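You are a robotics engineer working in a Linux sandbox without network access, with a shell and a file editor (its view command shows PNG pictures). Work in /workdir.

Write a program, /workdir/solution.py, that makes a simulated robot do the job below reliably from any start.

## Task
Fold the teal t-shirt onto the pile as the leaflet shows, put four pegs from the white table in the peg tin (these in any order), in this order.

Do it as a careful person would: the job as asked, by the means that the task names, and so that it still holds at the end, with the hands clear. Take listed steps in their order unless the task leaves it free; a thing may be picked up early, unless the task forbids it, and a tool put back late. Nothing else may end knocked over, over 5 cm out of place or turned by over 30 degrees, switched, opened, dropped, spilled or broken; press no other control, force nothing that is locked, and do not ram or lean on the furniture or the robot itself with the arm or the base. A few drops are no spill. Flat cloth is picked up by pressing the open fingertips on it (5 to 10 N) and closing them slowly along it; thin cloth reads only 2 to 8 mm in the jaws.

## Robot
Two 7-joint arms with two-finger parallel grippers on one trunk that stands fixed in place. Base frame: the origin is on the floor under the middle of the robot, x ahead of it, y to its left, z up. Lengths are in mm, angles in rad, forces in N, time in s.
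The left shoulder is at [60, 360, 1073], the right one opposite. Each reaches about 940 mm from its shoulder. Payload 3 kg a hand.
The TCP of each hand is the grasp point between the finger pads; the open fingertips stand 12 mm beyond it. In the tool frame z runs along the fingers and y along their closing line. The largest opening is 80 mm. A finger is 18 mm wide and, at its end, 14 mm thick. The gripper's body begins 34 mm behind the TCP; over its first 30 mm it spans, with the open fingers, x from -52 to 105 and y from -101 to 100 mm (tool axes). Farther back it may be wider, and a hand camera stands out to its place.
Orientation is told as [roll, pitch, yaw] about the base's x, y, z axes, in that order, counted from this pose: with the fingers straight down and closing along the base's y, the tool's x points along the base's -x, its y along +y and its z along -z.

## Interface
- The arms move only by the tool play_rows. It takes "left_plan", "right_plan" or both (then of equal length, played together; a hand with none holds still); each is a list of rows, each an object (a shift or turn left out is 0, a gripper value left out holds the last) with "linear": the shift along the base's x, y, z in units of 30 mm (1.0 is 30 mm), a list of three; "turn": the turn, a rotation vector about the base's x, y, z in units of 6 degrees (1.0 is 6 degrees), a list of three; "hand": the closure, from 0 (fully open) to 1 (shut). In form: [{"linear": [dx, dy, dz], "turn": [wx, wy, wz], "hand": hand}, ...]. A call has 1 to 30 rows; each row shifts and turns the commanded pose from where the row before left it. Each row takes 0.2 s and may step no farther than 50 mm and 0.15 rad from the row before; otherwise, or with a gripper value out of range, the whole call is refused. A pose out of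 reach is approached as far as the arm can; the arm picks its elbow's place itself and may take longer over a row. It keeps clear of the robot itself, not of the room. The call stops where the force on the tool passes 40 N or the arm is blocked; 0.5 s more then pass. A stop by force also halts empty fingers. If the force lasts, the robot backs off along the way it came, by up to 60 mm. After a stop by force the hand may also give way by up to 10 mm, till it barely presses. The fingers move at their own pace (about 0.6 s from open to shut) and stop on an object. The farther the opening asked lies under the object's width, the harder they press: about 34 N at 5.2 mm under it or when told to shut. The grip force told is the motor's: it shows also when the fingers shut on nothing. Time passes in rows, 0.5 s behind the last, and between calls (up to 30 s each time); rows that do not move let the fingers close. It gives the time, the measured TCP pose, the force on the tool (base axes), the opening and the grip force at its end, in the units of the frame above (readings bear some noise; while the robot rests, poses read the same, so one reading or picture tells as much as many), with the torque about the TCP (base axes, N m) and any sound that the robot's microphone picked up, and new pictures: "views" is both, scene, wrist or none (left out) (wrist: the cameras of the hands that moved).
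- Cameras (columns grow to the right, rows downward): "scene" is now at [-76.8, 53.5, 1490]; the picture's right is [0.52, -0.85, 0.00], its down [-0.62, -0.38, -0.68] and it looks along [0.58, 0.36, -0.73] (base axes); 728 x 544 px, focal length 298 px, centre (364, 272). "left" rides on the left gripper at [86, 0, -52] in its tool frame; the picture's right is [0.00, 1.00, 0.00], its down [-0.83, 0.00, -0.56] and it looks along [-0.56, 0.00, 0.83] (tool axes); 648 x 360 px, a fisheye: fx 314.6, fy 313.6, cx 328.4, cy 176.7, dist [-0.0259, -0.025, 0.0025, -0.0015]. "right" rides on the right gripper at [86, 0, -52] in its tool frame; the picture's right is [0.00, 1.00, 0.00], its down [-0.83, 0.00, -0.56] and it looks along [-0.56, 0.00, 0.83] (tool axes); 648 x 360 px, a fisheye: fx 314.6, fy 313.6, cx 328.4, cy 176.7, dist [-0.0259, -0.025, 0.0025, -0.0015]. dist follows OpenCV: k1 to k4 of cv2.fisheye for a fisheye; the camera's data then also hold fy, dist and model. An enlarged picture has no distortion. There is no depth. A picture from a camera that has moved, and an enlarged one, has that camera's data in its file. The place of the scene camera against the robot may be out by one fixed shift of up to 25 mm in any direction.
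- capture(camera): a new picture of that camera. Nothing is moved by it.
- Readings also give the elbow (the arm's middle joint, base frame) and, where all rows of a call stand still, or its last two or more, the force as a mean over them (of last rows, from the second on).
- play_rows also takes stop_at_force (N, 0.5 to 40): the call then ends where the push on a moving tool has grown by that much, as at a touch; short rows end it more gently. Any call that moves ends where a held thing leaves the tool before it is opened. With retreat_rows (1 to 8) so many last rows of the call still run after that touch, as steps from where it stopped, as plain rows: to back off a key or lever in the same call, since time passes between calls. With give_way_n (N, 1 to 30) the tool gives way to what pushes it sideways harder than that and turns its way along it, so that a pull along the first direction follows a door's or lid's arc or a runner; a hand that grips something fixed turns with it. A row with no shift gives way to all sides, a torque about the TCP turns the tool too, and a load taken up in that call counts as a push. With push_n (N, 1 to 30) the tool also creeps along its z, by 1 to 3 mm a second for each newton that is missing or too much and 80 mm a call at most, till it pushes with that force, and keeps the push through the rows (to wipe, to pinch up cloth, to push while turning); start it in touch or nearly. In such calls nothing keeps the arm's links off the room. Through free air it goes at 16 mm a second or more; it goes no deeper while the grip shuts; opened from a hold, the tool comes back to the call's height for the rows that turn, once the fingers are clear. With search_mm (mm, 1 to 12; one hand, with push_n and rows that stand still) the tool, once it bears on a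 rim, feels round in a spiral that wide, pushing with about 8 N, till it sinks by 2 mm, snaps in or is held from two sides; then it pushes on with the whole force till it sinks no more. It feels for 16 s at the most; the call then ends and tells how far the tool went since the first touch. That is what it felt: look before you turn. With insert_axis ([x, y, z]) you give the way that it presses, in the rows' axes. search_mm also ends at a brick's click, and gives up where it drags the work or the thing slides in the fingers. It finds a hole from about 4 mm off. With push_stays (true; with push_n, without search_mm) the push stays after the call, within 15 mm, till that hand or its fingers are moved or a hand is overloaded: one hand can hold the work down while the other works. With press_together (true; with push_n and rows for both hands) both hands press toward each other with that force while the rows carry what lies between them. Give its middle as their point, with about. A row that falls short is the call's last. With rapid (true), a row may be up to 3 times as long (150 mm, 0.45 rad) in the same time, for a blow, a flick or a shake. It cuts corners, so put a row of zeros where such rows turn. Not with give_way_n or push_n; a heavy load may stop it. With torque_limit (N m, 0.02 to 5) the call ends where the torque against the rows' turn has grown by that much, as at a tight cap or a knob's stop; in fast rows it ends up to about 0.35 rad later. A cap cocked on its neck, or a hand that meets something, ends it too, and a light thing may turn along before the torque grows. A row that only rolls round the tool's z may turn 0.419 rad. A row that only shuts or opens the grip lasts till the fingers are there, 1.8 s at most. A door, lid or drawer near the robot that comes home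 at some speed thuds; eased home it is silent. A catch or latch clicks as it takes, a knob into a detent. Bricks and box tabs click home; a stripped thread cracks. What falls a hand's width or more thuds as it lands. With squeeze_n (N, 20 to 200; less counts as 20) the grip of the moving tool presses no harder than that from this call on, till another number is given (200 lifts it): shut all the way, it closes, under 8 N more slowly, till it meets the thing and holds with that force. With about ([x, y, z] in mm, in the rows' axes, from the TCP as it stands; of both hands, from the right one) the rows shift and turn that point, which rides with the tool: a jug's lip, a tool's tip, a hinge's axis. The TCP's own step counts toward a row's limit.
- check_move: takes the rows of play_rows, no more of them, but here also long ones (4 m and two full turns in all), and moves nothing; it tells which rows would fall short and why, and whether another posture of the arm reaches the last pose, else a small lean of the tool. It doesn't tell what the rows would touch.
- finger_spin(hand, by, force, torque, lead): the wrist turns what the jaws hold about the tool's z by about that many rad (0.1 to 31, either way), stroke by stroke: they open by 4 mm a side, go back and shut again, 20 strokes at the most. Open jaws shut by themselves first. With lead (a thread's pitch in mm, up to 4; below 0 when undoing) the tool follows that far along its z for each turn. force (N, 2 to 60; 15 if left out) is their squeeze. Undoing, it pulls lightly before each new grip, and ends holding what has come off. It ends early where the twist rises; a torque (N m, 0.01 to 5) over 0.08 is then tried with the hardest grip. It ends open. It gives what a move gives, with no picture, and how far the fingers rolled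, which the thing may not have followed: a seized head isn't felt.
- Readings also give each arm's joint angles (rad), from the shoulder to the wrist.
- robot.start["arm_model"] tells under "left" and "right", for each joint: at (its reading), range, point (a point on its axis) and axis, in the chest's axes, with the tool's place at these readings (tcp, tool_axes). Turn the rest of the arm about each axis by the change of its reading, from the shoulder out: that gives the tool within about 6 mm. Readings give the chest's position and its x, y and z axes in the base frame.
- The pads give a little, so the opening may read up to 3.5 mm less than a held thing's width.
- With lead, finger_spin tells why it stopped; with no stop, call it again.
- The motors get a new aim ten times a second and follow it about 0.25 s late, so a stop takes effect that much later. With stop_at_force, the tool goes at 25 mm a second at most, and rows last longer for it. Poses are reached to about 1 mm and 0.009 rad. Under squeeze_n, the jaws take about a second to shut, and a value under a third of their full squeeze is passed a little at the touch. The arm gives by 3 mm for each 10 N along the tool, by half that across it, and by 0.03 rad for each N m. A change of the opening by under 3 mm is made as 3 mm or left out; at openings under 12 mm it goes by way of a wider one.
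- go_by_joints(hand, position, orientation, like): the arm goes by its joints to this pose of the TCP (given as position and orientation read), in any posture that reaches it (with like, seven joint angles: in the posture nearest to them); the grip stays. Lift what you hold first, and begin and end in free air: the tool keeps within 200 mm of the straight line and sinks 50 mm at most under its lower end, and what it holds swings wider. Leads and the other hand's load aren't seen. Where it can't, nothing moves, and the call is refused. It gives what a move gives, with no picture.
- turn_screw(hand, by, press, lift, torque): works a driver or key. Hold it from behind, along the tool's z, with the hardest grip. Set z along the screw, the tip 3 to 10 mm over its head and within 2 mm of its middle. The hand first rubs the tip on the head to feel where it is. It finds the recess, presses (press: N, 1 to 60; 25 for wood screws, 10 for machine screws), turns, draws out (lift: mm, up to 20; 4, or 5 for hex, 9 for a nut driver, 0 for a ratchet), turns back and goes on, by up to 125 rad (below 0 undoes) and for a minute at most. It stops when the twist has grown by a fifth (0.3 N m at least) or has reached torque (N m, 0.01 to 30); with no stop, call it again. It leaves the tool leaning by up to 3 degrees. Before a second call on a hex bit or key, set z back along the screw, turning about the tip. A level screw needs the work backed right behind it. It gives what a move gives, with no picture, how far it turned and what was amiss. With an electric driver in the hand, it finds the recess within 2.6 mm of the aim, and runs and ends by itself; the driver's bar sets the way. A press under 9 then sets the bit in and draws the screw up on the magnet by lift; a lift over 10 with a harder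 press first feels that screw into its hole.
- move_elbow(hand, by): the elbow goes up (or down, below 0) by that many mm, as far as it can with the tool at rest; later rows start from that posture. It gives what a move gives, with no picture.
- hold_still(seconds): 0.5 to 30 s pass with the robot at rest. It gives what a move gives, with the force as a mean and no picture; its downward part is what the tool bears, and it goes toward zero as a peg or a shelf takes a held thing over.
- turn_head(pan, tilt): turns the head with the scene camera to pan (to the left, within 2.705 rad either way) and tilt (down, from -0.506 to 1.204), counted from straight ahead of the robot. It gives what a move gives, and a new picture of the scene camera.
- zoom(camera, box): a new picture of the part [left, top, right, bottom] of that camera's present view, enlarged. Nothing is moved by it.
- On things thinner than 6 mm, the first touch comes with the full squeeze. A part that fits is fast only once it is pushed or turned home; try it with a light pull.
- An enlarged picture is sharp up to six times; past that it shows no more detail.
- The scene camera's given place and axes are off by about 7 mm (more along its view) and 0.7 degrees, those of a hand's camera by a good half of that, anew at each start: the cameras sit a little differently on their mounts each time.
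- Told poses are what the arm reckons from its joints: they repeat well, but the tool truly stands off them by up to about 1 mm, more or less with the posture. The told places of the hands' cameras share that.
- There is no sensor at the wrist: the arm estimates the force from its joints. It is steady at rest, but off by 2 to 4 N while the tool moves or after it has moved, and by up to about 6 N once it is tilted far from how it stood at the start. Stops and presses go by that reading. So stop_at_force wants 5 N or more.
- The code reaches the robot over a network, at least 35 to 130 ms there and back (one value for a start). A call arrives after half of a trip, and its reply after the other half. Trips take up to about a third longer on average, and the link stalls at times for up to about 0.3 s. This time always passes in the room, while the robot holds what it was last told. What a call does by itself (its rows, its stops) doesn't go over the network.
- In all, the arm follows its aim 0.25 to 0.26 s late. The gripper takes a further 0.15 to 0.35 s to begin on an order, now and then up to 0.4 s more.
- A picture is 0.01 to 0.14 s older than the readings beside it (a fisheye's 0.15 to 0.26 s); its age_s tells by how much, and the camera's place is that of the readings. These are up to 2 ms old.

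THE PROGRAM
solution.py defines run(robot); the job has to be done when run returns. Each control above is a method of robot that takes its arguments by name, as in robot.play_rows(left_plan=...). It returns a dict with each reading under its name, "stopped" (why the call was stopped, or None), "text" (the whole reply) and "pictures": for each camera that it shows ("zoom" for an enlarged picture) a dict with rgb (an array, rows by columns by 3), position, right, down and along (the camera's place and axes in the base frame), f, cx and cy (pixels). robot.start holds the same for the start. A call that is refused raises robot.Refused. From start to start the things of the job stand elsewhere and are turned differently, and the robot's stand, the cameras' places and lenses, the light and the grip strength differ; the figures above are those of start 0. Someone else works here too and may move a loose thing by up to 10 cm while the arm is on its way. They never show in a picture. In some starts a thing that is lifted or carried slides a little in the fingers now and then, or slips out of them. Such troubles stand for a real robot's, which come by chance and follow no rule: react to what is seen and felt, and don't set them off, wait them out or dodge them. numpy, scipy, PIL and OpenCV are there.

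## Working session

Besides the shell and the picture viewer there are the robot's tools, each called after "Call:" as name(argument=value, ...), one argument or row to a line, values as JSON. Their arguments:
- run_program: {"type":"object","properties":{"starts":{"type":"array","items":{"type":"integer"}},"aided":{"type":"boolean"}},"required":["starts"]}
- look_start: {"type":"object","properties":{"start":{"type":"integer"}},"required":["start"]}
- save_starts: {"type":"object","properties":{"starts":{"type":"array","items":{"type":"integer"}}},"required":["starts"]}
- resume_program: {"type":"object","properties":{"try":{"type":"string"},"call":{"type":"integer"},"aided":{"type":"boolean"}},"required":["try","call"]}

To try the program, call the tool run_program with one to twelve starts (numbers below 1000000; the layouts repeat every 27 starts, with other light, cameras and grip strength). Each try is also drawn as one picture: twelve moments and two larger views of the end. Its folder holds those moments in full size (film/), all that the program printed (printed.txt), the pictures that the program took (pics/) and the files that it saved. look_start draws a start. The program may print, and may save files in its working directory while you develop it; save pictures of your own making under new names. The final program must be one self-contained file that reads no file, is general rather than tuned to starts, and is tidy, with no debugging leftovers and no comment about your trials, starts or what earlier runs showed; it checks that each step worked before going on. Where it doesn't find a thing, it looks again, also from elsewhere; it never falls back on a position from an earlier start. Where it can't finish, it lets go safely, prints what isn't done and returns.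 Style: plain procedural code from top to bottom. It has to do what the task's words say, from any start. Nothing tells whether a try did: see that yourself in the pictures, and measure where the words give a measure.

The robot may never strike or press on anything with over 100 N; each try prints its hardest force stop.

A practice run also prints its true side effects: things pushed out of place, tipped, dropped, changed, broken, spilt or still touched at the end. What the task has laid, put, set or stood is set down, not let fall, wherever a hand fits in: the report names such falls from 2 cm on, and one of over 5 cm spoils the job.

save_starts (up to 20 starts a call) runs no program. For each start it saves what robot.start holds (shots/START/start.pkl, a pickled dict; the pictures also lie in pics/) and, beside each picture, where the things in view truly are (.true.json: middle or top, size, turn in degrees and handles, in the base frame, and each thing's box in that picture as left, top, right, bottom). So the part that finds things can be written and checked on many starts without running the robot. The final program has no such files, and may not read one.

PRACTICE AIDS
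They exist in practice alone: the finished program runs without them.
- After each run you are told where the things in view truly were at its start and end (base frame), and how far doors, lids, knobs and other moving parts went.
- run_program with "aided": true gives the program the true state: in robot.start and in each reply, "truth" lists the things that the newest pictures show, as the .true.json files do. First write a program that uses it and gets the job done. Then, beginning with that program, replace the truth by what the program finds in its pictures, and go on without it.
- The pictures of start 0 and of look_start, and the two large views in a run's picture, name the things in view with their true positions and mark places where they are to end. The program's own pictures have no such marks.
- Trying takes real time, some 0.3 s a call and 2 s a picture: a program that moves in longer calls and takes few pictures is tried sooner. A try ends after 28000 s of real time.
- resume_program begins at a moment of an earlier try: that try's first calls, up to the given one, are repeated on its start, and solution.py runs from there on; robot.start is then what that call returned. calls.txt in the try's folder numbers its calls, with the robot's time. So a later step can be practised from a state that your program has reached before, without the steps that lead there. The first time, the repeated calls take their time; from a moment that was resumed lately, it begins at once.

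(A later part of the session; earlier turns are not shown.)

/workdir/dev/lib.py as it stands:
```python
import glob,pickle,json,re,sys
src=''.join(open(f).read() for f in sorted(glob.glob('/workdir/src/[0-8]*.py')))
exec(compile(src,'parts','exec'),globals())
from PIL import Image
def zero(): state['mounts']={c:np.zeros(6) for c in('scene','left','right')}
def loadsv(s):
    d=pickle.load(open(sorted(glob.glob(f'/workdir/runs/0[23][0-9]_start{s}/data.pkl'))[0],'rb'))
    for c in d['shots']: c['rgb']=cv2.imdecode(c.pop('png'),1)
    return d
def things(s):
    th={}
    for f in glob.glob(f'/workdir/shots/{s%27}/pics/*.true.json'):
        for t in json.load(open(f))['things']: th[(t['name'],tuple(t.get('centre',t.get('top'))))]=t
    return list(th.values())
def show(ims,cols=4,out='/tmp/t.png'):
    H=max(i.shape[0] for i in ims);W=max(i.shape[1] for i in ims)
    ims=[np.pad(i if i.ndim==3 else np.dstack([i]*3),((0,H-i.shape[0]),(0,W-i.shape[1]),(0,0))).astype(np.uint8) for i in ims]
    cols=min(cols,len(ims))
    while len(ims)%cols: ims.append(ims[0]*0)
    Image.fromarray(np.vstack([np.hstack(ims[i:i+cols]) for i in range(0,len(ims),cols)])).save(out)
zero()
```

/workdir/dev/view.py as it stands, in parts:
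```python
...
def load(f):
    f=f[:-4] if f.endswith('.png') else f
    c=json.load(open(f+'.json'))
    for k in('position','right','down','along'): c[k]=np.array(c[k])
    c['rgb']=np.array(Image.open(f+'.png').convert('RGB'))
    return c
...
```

Call:
run_program(
  starts=[1,4,14,18,2,5,10,19,3,7,16,17],
  aided=true,
)

```text
start 1: the program crashed; ended at 358 s after 214 calls; force stops 0; side effects: none; picture: runs/034_start1/film.png
truly, at the start (base frame, mm): teal t-shirt middle [620.0, 13.0, 763.0], its own corners (two of the hem, then the upper outer ends) [[590.0, 12.0, 750.0], [579.0, -6.0, 741.0], [659.0, -44.0, 741.0], [537.0, 77.0, 741.0]], the middle of its top edge [673.0, 47.0, 742.0], 22% lying open; peg middle [526.0, 206.0, 748.0], turned -7.0 degrees; peg tin inside top [945.0, 468.0, 744.0], turned -127.0 degrees; peg middle [642.0, 486.0, 748.0], turned 3.0 degrees; peg middle [484.0, -655.0, 748.0], turned 176.0 degrees; peg middle [587.0, -147.0, 748.0], turned -152.0 degrees; folded yellow t-shirt middle [645.0, -339.0, 771.0], turned -101.0 degrees; folded red t-shirt middle [641.0, -351.0, 750.0], turned -103.0 degrees
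truly, at the end (base frame, mm): teal t-shirt middle [665.0, -326.0, 795.0], its own corners (two of the hem, then the upper outer ends) [[611.0, -259.0, 743.0], [588.0, -349.0, 783.0], [691.0, -322.0, 802.0], [660.0, -174.0, 748.0]], the middle of its top edge [639.0, -376.0, 783.0], 22% lying open; peg middle [498.0, 450.0, 748.0], turned 12.0 degrees; peg tin inside top [945.0, 468.0, 744.0], turned -127.0 degrees; peg middle [519.0, 372.0, 748.0], turned 1.0 degrees; peg middle [484.0, -655.0, 748.0], turned 176.0 degrees; peg middle [642.0, 486.0, 748.0], turned 3.0 degrees
Traceback (most recent call last):
  File "solution.py", line 1221, in run
    log('back',slide_pile(home['middle'],home['angle'],20,look,35))
               ~~~~~~~~~~^^^^^^^^^^^^^^^^^^^^^^^^^^^^^^^^^^^^^^^^^
  File "solution.py", line 677, in slide_pile
    look()
    ~~~~^^
  File "solution.py", line 1220, in look
    state['pile']={'middle':np.array(t[0]['centre'][:2]),'angle':t[0]['yaw']+90}
                                     ~^^^
IndexError: list index out of range

start 4: the program ran to its end; ended at 410 s after 265 calls; force stops 0; side effects: child pile was pushed out of place; picture: runs/034_start4/film.png
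truly, at the start (base frame, mm): teal t-shirt middle [570.0, -30.0, 763.0], its own corners (two of the hem, then the upper outer ends) [[540.0, -24.0, 751.0], [525.0, -39.0, 741.0], [594.0, -95.0, 741.0], [504.0, 52.0, 741.0]], the middle of its top edge [629.0, -10.0, 742.0], 22% lying open; peg middle [548.0, 400.0, 748.0], turned -118.0 degrees; peg tin inside top [717.0, 497.0, 744.0], turned 167.0 degrees; peg middle [441.0, -687.0, 748.0], turned -12.0 degrees; peg middle [453.0, -266.0, 748.0], turned -146.0 degrees; peg middle [504.0, 290.0, 748.0], turned 93.0 degrees; folded yellow t-shirt middle [620.0, -441.0, 771.0], turned -90.0 degrees; folded red t-shirt middle [619.0, -451.0, 750.0], turned -93.0 degrees; peg tin middle [717.0, 497.0, 762.0], turned 167.0 degrees
truly, at the end (base frame, mm): teal t-shirt middle [583.0, -3.0, 747.0], its own corners (two of the hem, then the upper outer ends) [[815.0, 53.0, 747.0], [795.0, -122.0, 745.0], [490.0, 46.0, 747.0], [464.0, -18.0, 761.0]], the middle of its top edge [389.0, 18.0, 742.0], 57% lying open; peg middle [489.0, 459.0, 748.0], turned -168.0 degrees; peg tin inside top [717.0, 497.0, 744.0], turned 167.0 degrees; peg middle [461.0, 360.0, 748.0], turned -1.0 degrees; peg middle [548.0, 400.0, 748.0], turned -118.0 degrees; peg middle [441.0, -687.0, 748.0], turned -12.0 degrees; folded yellow t-shirt middle [545.0, -447.0, 771.0], turned -91.0 degrees; folded red t-shirt middle [552.0, -456.0, 750.0], turned -93.0 degrees

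start 14: the program crashed; ended at 383 s after 232 calls; force stops 0; side effects: child pile was pushed out of place; picture: runs/034_start14/film.png
truly, at the start (base frame, mm): teal t-shirt middle [686.0, 42.0, 763.0], its own corners (two of the hem, then the upper outer ends) [[656.0, 38.0, 751.0], [647.0, 19.0, 741.0], [730.0, -12.0, 741.0], [598.0, 98.0, 741.0]], the middle of its top edge [736.0, 80.0, 742.0], 23% lying open; peg middle [483.0, -610.0, 748.0], turned -93.0 degrees; peg tin inside top [880.0, 602.0, 744.0], turned -88.0 degrees; peg middle [561.0, 358.0, 748.0], turned 149.0 degrees; peg middle [585.0, -426.0, 748.0], turned -21.0 degrees; peg middle [634.0, 528.0, 748.0], turned -64.0 degrees; folded yellow t-shirt middle [776.0, -316.0, 771.0], turned -89.0 degrees; folded red t-shirt middle [775.0, -324.0, 750.0], turned -91.0 degrees; leaflet middle [932.0, 94.0, 873.0], turned -92.0 degrees
truly, at the end (base frame, mm): teal t-shirt middle [565.0, -1.0, 750.0], its own corners (two of the hem, then the upper outer ends) [[793.0, 34.0, 744.0], [777.0, -58.0, 755.0], [461.0, 8.0, 759.0], [447.0, -28.0, 762.0]], the middle of its top edge [372.0, 8.0, 741.0], 50% lying open; peg middle [503.0, 451.0, 748.0], turned -169.0 degrees; peg tin inside top [880.0, 602.0, 744.0], turned -88.0 degrees; peg middle [561.0, 358.0, 748.0], turned 149.0 degrees; peg middle [634.0, 528.0, 748.0], turned -64.0 degrees; peg middle [483.0, -610.0, 748.0], turned -93.0 degrees
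Traceback (most recent call last):
  File "solution.py", line 1221, in run
    log('back',slide_pile(home['middle'],home['angle'],20,look,35))
               ~~~~~~~~~~^^^^^^^^^^^^^^^^^^^^^^^^^^^^^^^^^^^^^^^^^
  File "solution.py", line 677, in slide_pile
    look()
    ~~~~^^
  File "solution.py", line 1220, in look
    state['pile']={'middle':np.array(t[0]['centre'][:2]),'angle':t[0]['yaw']+90}
                                     ~^^^
IndexError: list index out of range

start 18: the program crashed; ended at 400 s after 237 calls; force stops 0; side effects: none; picture: runs/034_start18/film.png
truly, at the start (base frame, mm): teal t-shirt middle [667.0, 35.0, 763.0], its own corners (two of the hem, then the upper outer ends) [[637.0, 37.0, 751.0], [624.0, 20.0, 741.0], [700.0, -26.0, 741.0], [590.0, 107.0, 741.0]], the middle of its top edge [723.0, 64.0, 742.0], 22% lying open; peg middle [610.0, 158.0, 748.0], turned 4.0 degrees; peg tin inside top [777.0, 492.0, 744.0], turned -145.0 degrees; peg middle [681.0, -166.0, 748.0], turned -13.0 degrees; peg middle [463.0, 531.0, 748.0], turned -79.0 degrees; peg middle [636.0, -517.0, 748.0], turned -142.0 degrees; folded yellow t-shirt middle [736.0, -319.0, 771.0], turned -95.0 degrees; folded red t-shirt middle [734.0, -332.0, 750.0], turned -98.0 degrees
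truly, at the end (base frame, mm): teal t-shirt middle [778.0, -259.0, 797.0], its own corners (two of the hem, then the upper outer ends) [[712.0, -173.0, 745.0], [707.0, -294.0, 784.0], [760.0, -327.0, 783.0], [749.0, -207.0, 743.0]], the middle of its top edge [779.0, -235.0, 784.0], 22% lying open; peg middle [498.0, 427.0, 748.0], turned 8.0 degrees; peg tin inside top [777.0, 492.0, 744.0], turned -145.0 degrees; peg middle [476.0, -536.0, 748.0], turned -22.0 degrees; peg middle [463.0, 531.0, 748.0], turned -79.0 degrees; peg middle [636.0, -517.0, 748.0], turned -142.0 degrees
Traceback (most recent call last):
  File "solution.py", line 1221, in run
    log('back',slide_pile(home['middle'],home['angle'],20,look,35))
               ~~~~~~~~~~^^^^^^^^^^^^^^^^^^^^^^^^^^^^^^^^^^^^^^^^^
  File "solution.py", line 677, in slide_pile
    look()
    ~~~~^^
  File "solution.py", line 1220, in look
    state['pile']={'middle':np.array(t[0]['centre'][:2]),'angle':t[0]['yaw']+90}
                                     ~^^^
IndexError: list index out of range

start 2: the program crashed; ended at 19 s after 28 calls; force stops 0; side effects: none; picture: runs/034_start2/film.png
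truly, at the start (base frame, mm): teal t-shirt middle [666.0, -84.0, 763.0], its own corners (two of the hem, then the upper outer ends) [[637.0, -75.0, 751.0], [620.0, -88.0, 741.0], [681.0, -152.0, 741.0], [612.0, 5.0, 741.0]], the middle of its top edge [727.0, -72.0, 742.0], 23% lying open; peg middle [529.0, -646.0, 748.0], turned 30.0 degrees; peg tin inside top [806.0, 178.0, 744.0], turned -22.0 degrees; peg middle [752.0, -691.0, 748.0], turned 36.0 degrees; peg middle [540.0, 223.0, 748.0], turned -169.0 degrees; peg middle [609.0, 521.0, 748.0], turned -126.0 degrees; peg tin middle [806.0, 178.0, 762.0], turned -22.0 degrees; folded yellow t-shirt middle [782.0, -418.0, 771.0], turned -122.0 degrees; folded red t-shirt middle [775.0, -420.0, 750.0], turned -125.0 degrees
truly, at the end (base frame, mm): teal t-shirt middle [666.0, -84.0, 763.0], its own corners (two of the hem, then the upper outer ends) [[637.0, -75.0, 751.0], [620.0, -88.0, 741.0], [681.0, -152.0, 741.0], [612.0, 5.0, 741.0]], the middle of its top edge [727.0, -72.0, 742.0], 23% lying open; peg middle [529.0, -646.0, 748.0], turned 30.0 degrees; peg tin inside top [806.0, 178.0, 744.0], turned -22.0 degrees; peg middle [752.0, -691.0, 748.0], turned 36.0 degrees; peg middle [540.0, 223.0, 748.0], turned -169.0 degrees; peg middle [609.0, 521.0, 748.0], turned -126.0 degrees
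Traceback (most recent call last):
  File "solution.py", line 1205, in run
    clear_pegs(work_area()|pile_area())
                           ~~~~~~~~~^^
  File "solution.py", line 706, in pile_area
    ends = np.array([state["pile"]["middle"], dock_for(state["hem"])[0]])
                                              ~~~~~~~~^^^^^^^^^^^^^^
  File "solution.py", line 701, in dock_for
    raise GiveUp("there is no place for the pile within reach of both hands")
<run_path>.GiveUp: there is no place for the pile within reach of both hands

start 5: the program crashed; ended at 548 s after 315 calls; force stops 2, the hardest at 45 N; side effects: none; picture: runs/034_start5/film.png
truly, at the start (base frame, mm): teal t-shirt middle [587.0, 81.0, 764.0], its own corners (two of the hem, then the upper outer ends) [[557.0, 79.0, 751.0], [547.0, 61.0, 741.0], [629.0, 25.0, 741.0], [506.0, 142.0, 757.0]], the middle of its top edge [641.0, 117.0, 746.0], 22% lying open; peg middle [693.0, 130.0, 748.0], turned -152.0 degrees; peg tin inside top [870.0, 494.0, 744.0], turned 17.0 degrees; peg middle [555.0, -198.0, 748.0], turned -35.0 degrees; peg middle [495.0, 120.0, 748.0], turned 58.0 degrees; peg middle [449.0, -481.0, 748.0], turned 51.0 degrees; folded yellow t-shirt middle [677.0, -390.0, 771.0], turned -112.0 degrees; folded red t-shirt middle [671.0, -393.0, 750.0], turned -114.0 degrees
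truly, at the end (base frame, mm): teal t-shirt middle [668.0, -368.0, 790.0], its own corners (two of the hem, then the upper outer ends) [[764.0, -280.0, 742.0], [788.0, -437.0, 780.0], [597.0, -475.0, 815.0], [746.0, -302.0, 741.0]], the middle of its top edge [693.0, -472.0, 783.0], 33% lying open; peg middle [500.0, 449.0, 748.0], turned 11.0 degrees; peg tin inside top [870.0, 494.0, 744.0], turned 17.0 degrees; peg middle [522.0, 370.0, 748.0], turned 2.0 degrees; peg middle [615.0, -579.0, 748.0], turned 157.0 degrees; peg middle [499.0, -580.0, 748.0], turned -26.0 degrees
Traceback (most recent call last):
  File "solution.py", line 1221, in run
    log('back',slide_pile(home['middle'],home['angle'],20,look,35))
               ~~~~~~~~~~^^^^^^^^^^^^^^^^^^^^^^^^^^^^^^^^^^^^^^^^^
  File "solution.py", line 677, in slide_pile
    look()
    ~~~~^^
  File "solution.py", line 1220, in look
    state['pile']={'middle':np.array(t[0]['centre'][:2]),'angle':t[0]['yaw']+90}
                                     ~^^^
IndexError: list index out of range

start 10: the program crashed; ended at 433 s after 235 calls; force stops 0; side effects: none; picture: runs/034_start10/film.png
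truly, at the start (base frame, mm): teal t-shirt middle [620.0, 13.0, 763.0], its own corners (two of the hem, then the upper outer ends) [[590.0, 12.0, 750.0], [579.0, -6.0, 741.0], [659.0, -44.0, 741.0], [537.0, 77.0, 741.0]], the middle of its top edge [673.0, 47.0, 742.0], 22% lying open; peg middle [498.0, -87.0, 748.0], turned 31.0 degrees; peg tin inside top [807.0, 218.0, 744.0], turned -4.0 degrees; peg middle [480.0, 295.0, 748.0], turned -29.0 degrees; peg middle [654.0, -150.0, 748.0], turned -174.0 degrees; peg middle [669.0, 159.0, 748.0], turned -167.0 degrees; folded yellow t-shirt middle [728.0, -390.0, 771.0], turned -95.0 degrees; folded red t-shirt middle [726.0, -403.0, 750.0], turned -97.0 degrees; peg tin middle [807.0, 218.0, 762.0], turned -4.0 degrees
truly, at the end (base frame, mm): teal t-shirt middle [732.0, -412.0, 794.0], its own corners (two of the hem, then the upper outer ends) [[821.0, -321.0, 742.0], [791.0, -483.0, 792.0], [763.0, -508.0, 777.0], [734.0, -307.0, 784.0]], the middle of its top edge [844.0, -425.0, 777.0], 33% lying open; peg middle [498.0, 450.0, 748.0], turned -170.0 degrees; peg tin inside top [807.0, 218.0, 744.0], turned -4.0 degrees; peg middle [536.0, 374.0, 748.0], turned -179.0 degrees; peg middle [485.0, 537.0, 748.0], turned -155.0 degrees; peg middle [480.0, 295.0, 748.0], turned -29.0 degrees
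Traceback (most recent call last):
  File "solution.py", line 1221, in run
    log('back',slide_pile(home['middle'],home['angle'],20,look,35))
               ~~~~~~~~~~^^^^^^^^^^^^^^^^^^^^^^^^^^^^^^^^^^^^^^^^^
  File "solution.py", line 677, in slide_pile
    look()
    ~~~~^^
  File "solution.py", line 1220, in look
    state['pile']={'middle':np.array(t[0]['centre'][:2]),'angle':t[0]['yaw']+90}
                                     ~^^^
IndexError: list index out of range

start 19: the program crashed; ended at 419 s after 238 calls; force stops 0; side effects: none; picture: runs/034_start19/film.png
truly, at the start (base frame, mm): teal t-shirt middle [617.0, 45.0, 763.0], its own corners (two of the hem, then the upper outer ends) [[590.0, 32.0, 751.0], [588.0, 10.0, 741.0], [676.0, 9.0, 741.0], [515.0, 69.0, 741.0]], the middle of its top edge [652.0, 97.0, 742.0], 23% lying open; peg middle [507.0, -423.0, 748.0], turned -50.0 degrees; peg tin inside top [864.0, 603.0, 744.0], turned -126.0 degrees; peg middle [575.0, -510.0, 748.0], turned -128.0 degrees; peg middle [642.0, 319.0, 748.0], turned -103.0 degrees; peg middle [526.0, 577.0, 748.0], turned -66.0 degrees; folded yellow t-shirt middle [750.0, -284.0, 771.0], turned -120.0 degrees; folded red t-shirt middle [743.0, -286.0, 750.0], turned -123.0 degrees
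truly, at the end (base frame, mm): teal t-shirt middle [721.0, -315.0, 785.0], its own corners (two of the hem, then the upper outer ends) [[838.0, -260.0, 783.0], [775.0, -362.0, 783.0], [662.0, -425.0, 748.0], [756.0, -194.0, 768.0]], the middle of its top edge [796.0, -376.0, 814.0], 37% lying open; peg middle [501.0, 452.0, 748.0], turned 14.0 degrees; peg tin inside top [864.0, 603.0, 744.0], turned -126.0 degrees; peg middle [514.0, 371.0, 748.0], turned 180.0 degrees; peg middle [526.0, 577.0, 748.0], turned -66.0 degrees; peg middle [575.0, -510.0, 748.0], turned -128.0 degrees
Traceback (most recent call last):
  File "solution.py", line 1221, in run
    log('back',slide_pile(home['middle'],home['angle'],20,look,35))
               ~~~~~~~~~~^^^^^^^^^^^^^^^^^^^^^^^^^^^^^^^^^^^^^^^^^
  File "solution.py", line 677, in slide_pile
    look()
    ~~~~^^
  File "solution.py", line 1220, in look
    state['pile']={'middle':np.array(t[0]['centre'][:2]),'angle':t[0]['yaw']+90}
                                     ~^^^
IndexError: list index out of range

start 3: the program crashed; ended at 495 s after 283 calls; force stops 0; side effects: child pile was pushed out of place; picture: runs/034_start3/film.png
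truly, at the start (base frame, mm): teal t-shirt middle [702.0, -48.0, 763.0], its own corners (two of the hem, then the upper outer ends) [[673.0, -45.0, 751.0], [659.0, -62.0, 741.0], [734.0, -110.0, 741.0], [628.0, 26.0, 741.0]], the middle of its top edge [759.0, -21.0, 742.0], 22% lying open; peg middle [538.0, 247.0, 748.0], turned 112.0 degrees; peg tin inside top [855.0, 344.0, 744.0], turned 74.0 degrees; peg middle [496.0, -105.0, 748.0], turned -82.0 degrees; peg middle [599.0, -276.0, 748.0], turned 164.0 degrees; peg middle [641.0, 416.0, 748.0], turned -99.0 degrees; folded yellow t-shirt middle [640.0, -432.0, 771.0], turned -106.0 degrees; folded red t-shirt middle [635.0, -440.0, 750.0], turned -109.0 degrees; leaflet middle [999.0, -143.0, 873.0], turned -88.0 degrees
truly, at the end (base frame, mm): teal t-shirt middle [625.0, -167.0, 771.0], its own corners (two of the hem, then the upper outer ends) [[567.0, -160.0, 742.0], [622.0, -276.0, 784.0], [626.0, -197.0, 743.0], [596.0, -80.0, 741.0]], the middle of its top edge [639.0, -218.0, 742.0], 22% lying open; peg middle [505.0, 450.0, 748.0], turned -170.0 degrees; peg tin inside top [855.0, 344.0, 744.0], turned 74.0 degrees; peg middle [520.0, 368.0, 748.0], turned 2.0 degrees; peg middle [508.0, 541.0, 748.0], turned -158.0 degrees; peg middle [641.0, 416.0, 748.0], turned -99.0 degrees
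Traceback (most recent call last):
  File "solution.py", line 1221, in run
    log('back',slide_pile(home['middle'],home['angle'],20,look,35))
               ~~~~~~~~~~^^^^^^^^^^^^^^^^^^^^^^^^^^^^^^^^^^^^^^^^^
  File "solution.py", line 677, in slide_pile
    look()
    ~~~~^^
  File "solution.py", line 1220, in look
    state['pile']={'middle':np.array(t[0]['centre'][:2]),'angle':t[0]['yaw']+90}
                                     ~^^^
IndexError: list index out of range

start 7: the program crashed; ended at 419 s after 256 calls; force stops 0; side effects: none; picture: runs/034_start7/film.png
truly, at the start (base frame, mm): teal t-shirt middle [654.0, 48.0, 763.0], its own corners (two of the hem, then the upper outer ends) [[625.0, 46.0, 751.0], [614.0, 27.0, 741.0], [695.0, -8.0, 741.0], [570.0, 109.0, 741.0]], the middle of its top edge [706.0, 84.0, 742.0], 22% lying open; peg middle [539.0, 265.0, 748.0], turned 53.0 degrees; peg tin inside top [826.0, 376.0, 744.0], turned 29.0 degrees; peg middle [510.0, -486.0, 748.0], turned -9.0 degrees; peg middle [642.0, 470.0, 748.0], turned -162.0 degrees; peg middle [450.0, -228.0, 748.0], turned 154.0 degrees; folded yellow t-shirt middle [665.0, -319.0, 771.0], turned -76.0 degrees; folded red t-shirt middle [667.0, -321.0, 750.0], turned -78.0 degrees; leaflet middle [963.0, -13.0, 873.0], turned -82.0 degrees
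truly, at the end (base frame, mm): teal t-shirt middle [644.0, -151.0, 774.0], its own corners (two of the hem, then the upper outer ends) [[665.0, -124.0, 742.0], [616.0, -167.0, 741.0], [657.0, -159.0, 755.0], [592.0, -23.0, 741.0]], the middle of its top edge [692.0, -193.0, 761.0], 21% lying open; peg middle [498.0, 449.0, 748.0], turned 12.0 degrees; peg tin inside top [826.0, 376.0, 744.0], turned 29.0 degrees; peg middle [513.0, 370.0, 748.0], turned -178.0 degrees; peg middle [483.0, 536.0, 748.0], turned -158.0 degrees; peg middle [642.0, 470.0, 748.0], turned -162.0 degrees
Traceback (most recent call last):
  File "solution.py", line 1221, in run
    log('back',slide_pile(home['middle'],home['angle'],20,look,35))
               ~~~~~~~~~~^^^^^^^^^^^^^^^^^^^^^^^^^^^^^^^^^^^^^^^^^
  File "solution.py", line 677, in slide_pile
    look()
    ~~~~^^
  File "solution.py", line 1220, in look
    state['pile']={'middle':np.array(t[0]['centre'][:2]),'angle':t[0]['yaw']+90}
                                     ~^^^
IndexError: list index out of range

start 16: the program ran to its end; ended at 594 s after 326 calls; force stops 1, the hardest at 40 N; side effects: none; picture: runs/034_start16/film.png
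truly, at the start (base frame, mm): teal t-shirt middle [570.0, -31.0, 763.0], its own corners (two of the hem, then the upper outer ends) [[540.0, -27.0, 751.0], [526.0, -42.0, 741.0], [598.0, -94.0, 741.0], [500.0, 47.0, 741.0]], the middle of its top edge [628.0, -7.0, 742.0], 22% lying open; peg middle [638.0, -215.0, 748.0], turned 179.0 degrees; peg middle [536.0, -655.0, 748.0], turned 88.0 degrees; peg middle [592.0, 190.0, 748.0], turned -26.0 degrees; peg middle [583.0, 337.0, 748.0], turned -89.0 degrees; folded yellow t-shirt middle [667.0, -464.0, 771.0], turned -63.0 degrees; folded red t-shirt middle [669.0, -475.0, 750.0], turned -66.0 degrees; leaflet middle [915.0, -17.0, 873.0], turned -89.0 degrees
truly, at the end (base frame, mm): teal t-shirt middle [709.0, -316.0, 773.0], its own corners (two of the hem, then the upper outer ends) [[668.0, -305.0, 741.0], [682.0, -387.0, 786.0], [725.0, -292.0, 755.0], [602.0, -154.0, 741.0]], the middle of its top edge [733.0, -359.0, 742.0], 24% lying open; peg middle [499.0, 449.0, 748.0], turned 11.0 degrees; peg tin inside top [910.0, 453.0, 744.0], turned 18.0 degrees; peg middle [502.0, 366.0, 748.0], turned -179.0 degrees; peg middle [615.0, 473.0, 748.0], turned -168.0 degrees; peg middle [583.0, 337.0, 748.0], turned -89.0 degrees; folded yellow t-shirt middle [663.0, -470.0, 771.0], turned -65.0 degrees

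start 17: the program ran to its end; ended at 370 s after 226 calls; force stops 0; side effects: none; picture: runs/034_start17/film.png
truly, at the start (base frame, mm): teal t-shirt middle [715.0, -99.0, 763.0], its own corners (two of the hem, then the upper outer ends) [[687.0, -89.0, 751.0], [669.0, -101.0, 741.0], [728.0, -168.0, 741.0], [663.0, -9.0, 741.0]], the middle of its top edge [777.0, -89.0, 742.0], 22% lying open; peg middle [619.0, -360.0, 748.0], turned -179.0 degrees; peg tin inside top [786.0, 402.0, 744.0], turned -89.0 degrees; peg middle [691.0, -286.0, 748.0], turned -102.0 degrees; peg middle [502.0, -26.0, 748.0], turned -93.0 degrees; peg middle [785.0, 173.0, 748.0], turned 162.0 degrees; peg tin middle [786.0, 402.0, 762.0], turned -89.0 degrees
truly, at the end (base frame, mm): teal t-shirt middle [695.0, 20.0, 752.0], its own corners (two of the hem, then the upper outer ends) [[614.0, -142.0, 747.0], [853.0, -137.0, 747.0], [629.0, -28.0, 742.0], [605.0, 152.0, 747.0]], the middle of its top edge [602.0, 132.0, 742.0], 46% lying open; peg middle [504.0, 449.0, 748.0], turned -170.0 degrees; peg tin inside top [786.0, 402.0, 744.0], turned -89.0 degrees; peg middle [517.0, 370.0, 748.0], turned 3.0 degrees; peg middle [619.0, 435.0, 748.0], turned -171.0 degrees; peg middle [627.0, 359.0, 748.0], turned 180.0 degrees; folded yellow t-shirt middle [637.0, -520.0, 771.0], turned -77.0 degrees; folded red t-shirt middle [639.0, -522.0, 750.0], turned -79.0 degrees
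```

```bash
cd /workdir/dev; python3 - <<'E'
from lib import *
import os
rows=[]
for s in (1,4,14,18,5,10,19,3,7,16):
    d='/workdir/runs/034_start%d'%s
    ns=sorted(glob.glob(d+'/note*.pkl')); P=[pickle.load(open(f,'rb')) for f in ns]
    k=[i for i,p in enumerate(P) if len(p['a'])==4 and isinstance(p['a'][1],str)]
    idx=[k[0]-1]+k+[k[-1]+1,k[-1]+2]
    row=[]
    for i in idx:
        f=d+'/note%02d.jpg'%(i+1)
        im=cv2.imread(f)[...,::-1] if os.path.exists(f) else np.zeros((601,601,3),np.uint8)
        im=cv2.resize(im[:, 50:550] ,(270,324),interpolation=cv2.INTER_AREA).copy()
        lab=P[i]['a'][1] if i in k else ''
        cv2.putText(im,'%d %s'%(s,lab),(2,318),0,0.6,(255,255,0),2); row.append(im)
    rows+=row
show(rows[:35],7,'/tmp/t.png'); show(rows[35:],7,'/tmp/t2.png')
E
```

```text
(no output)
```

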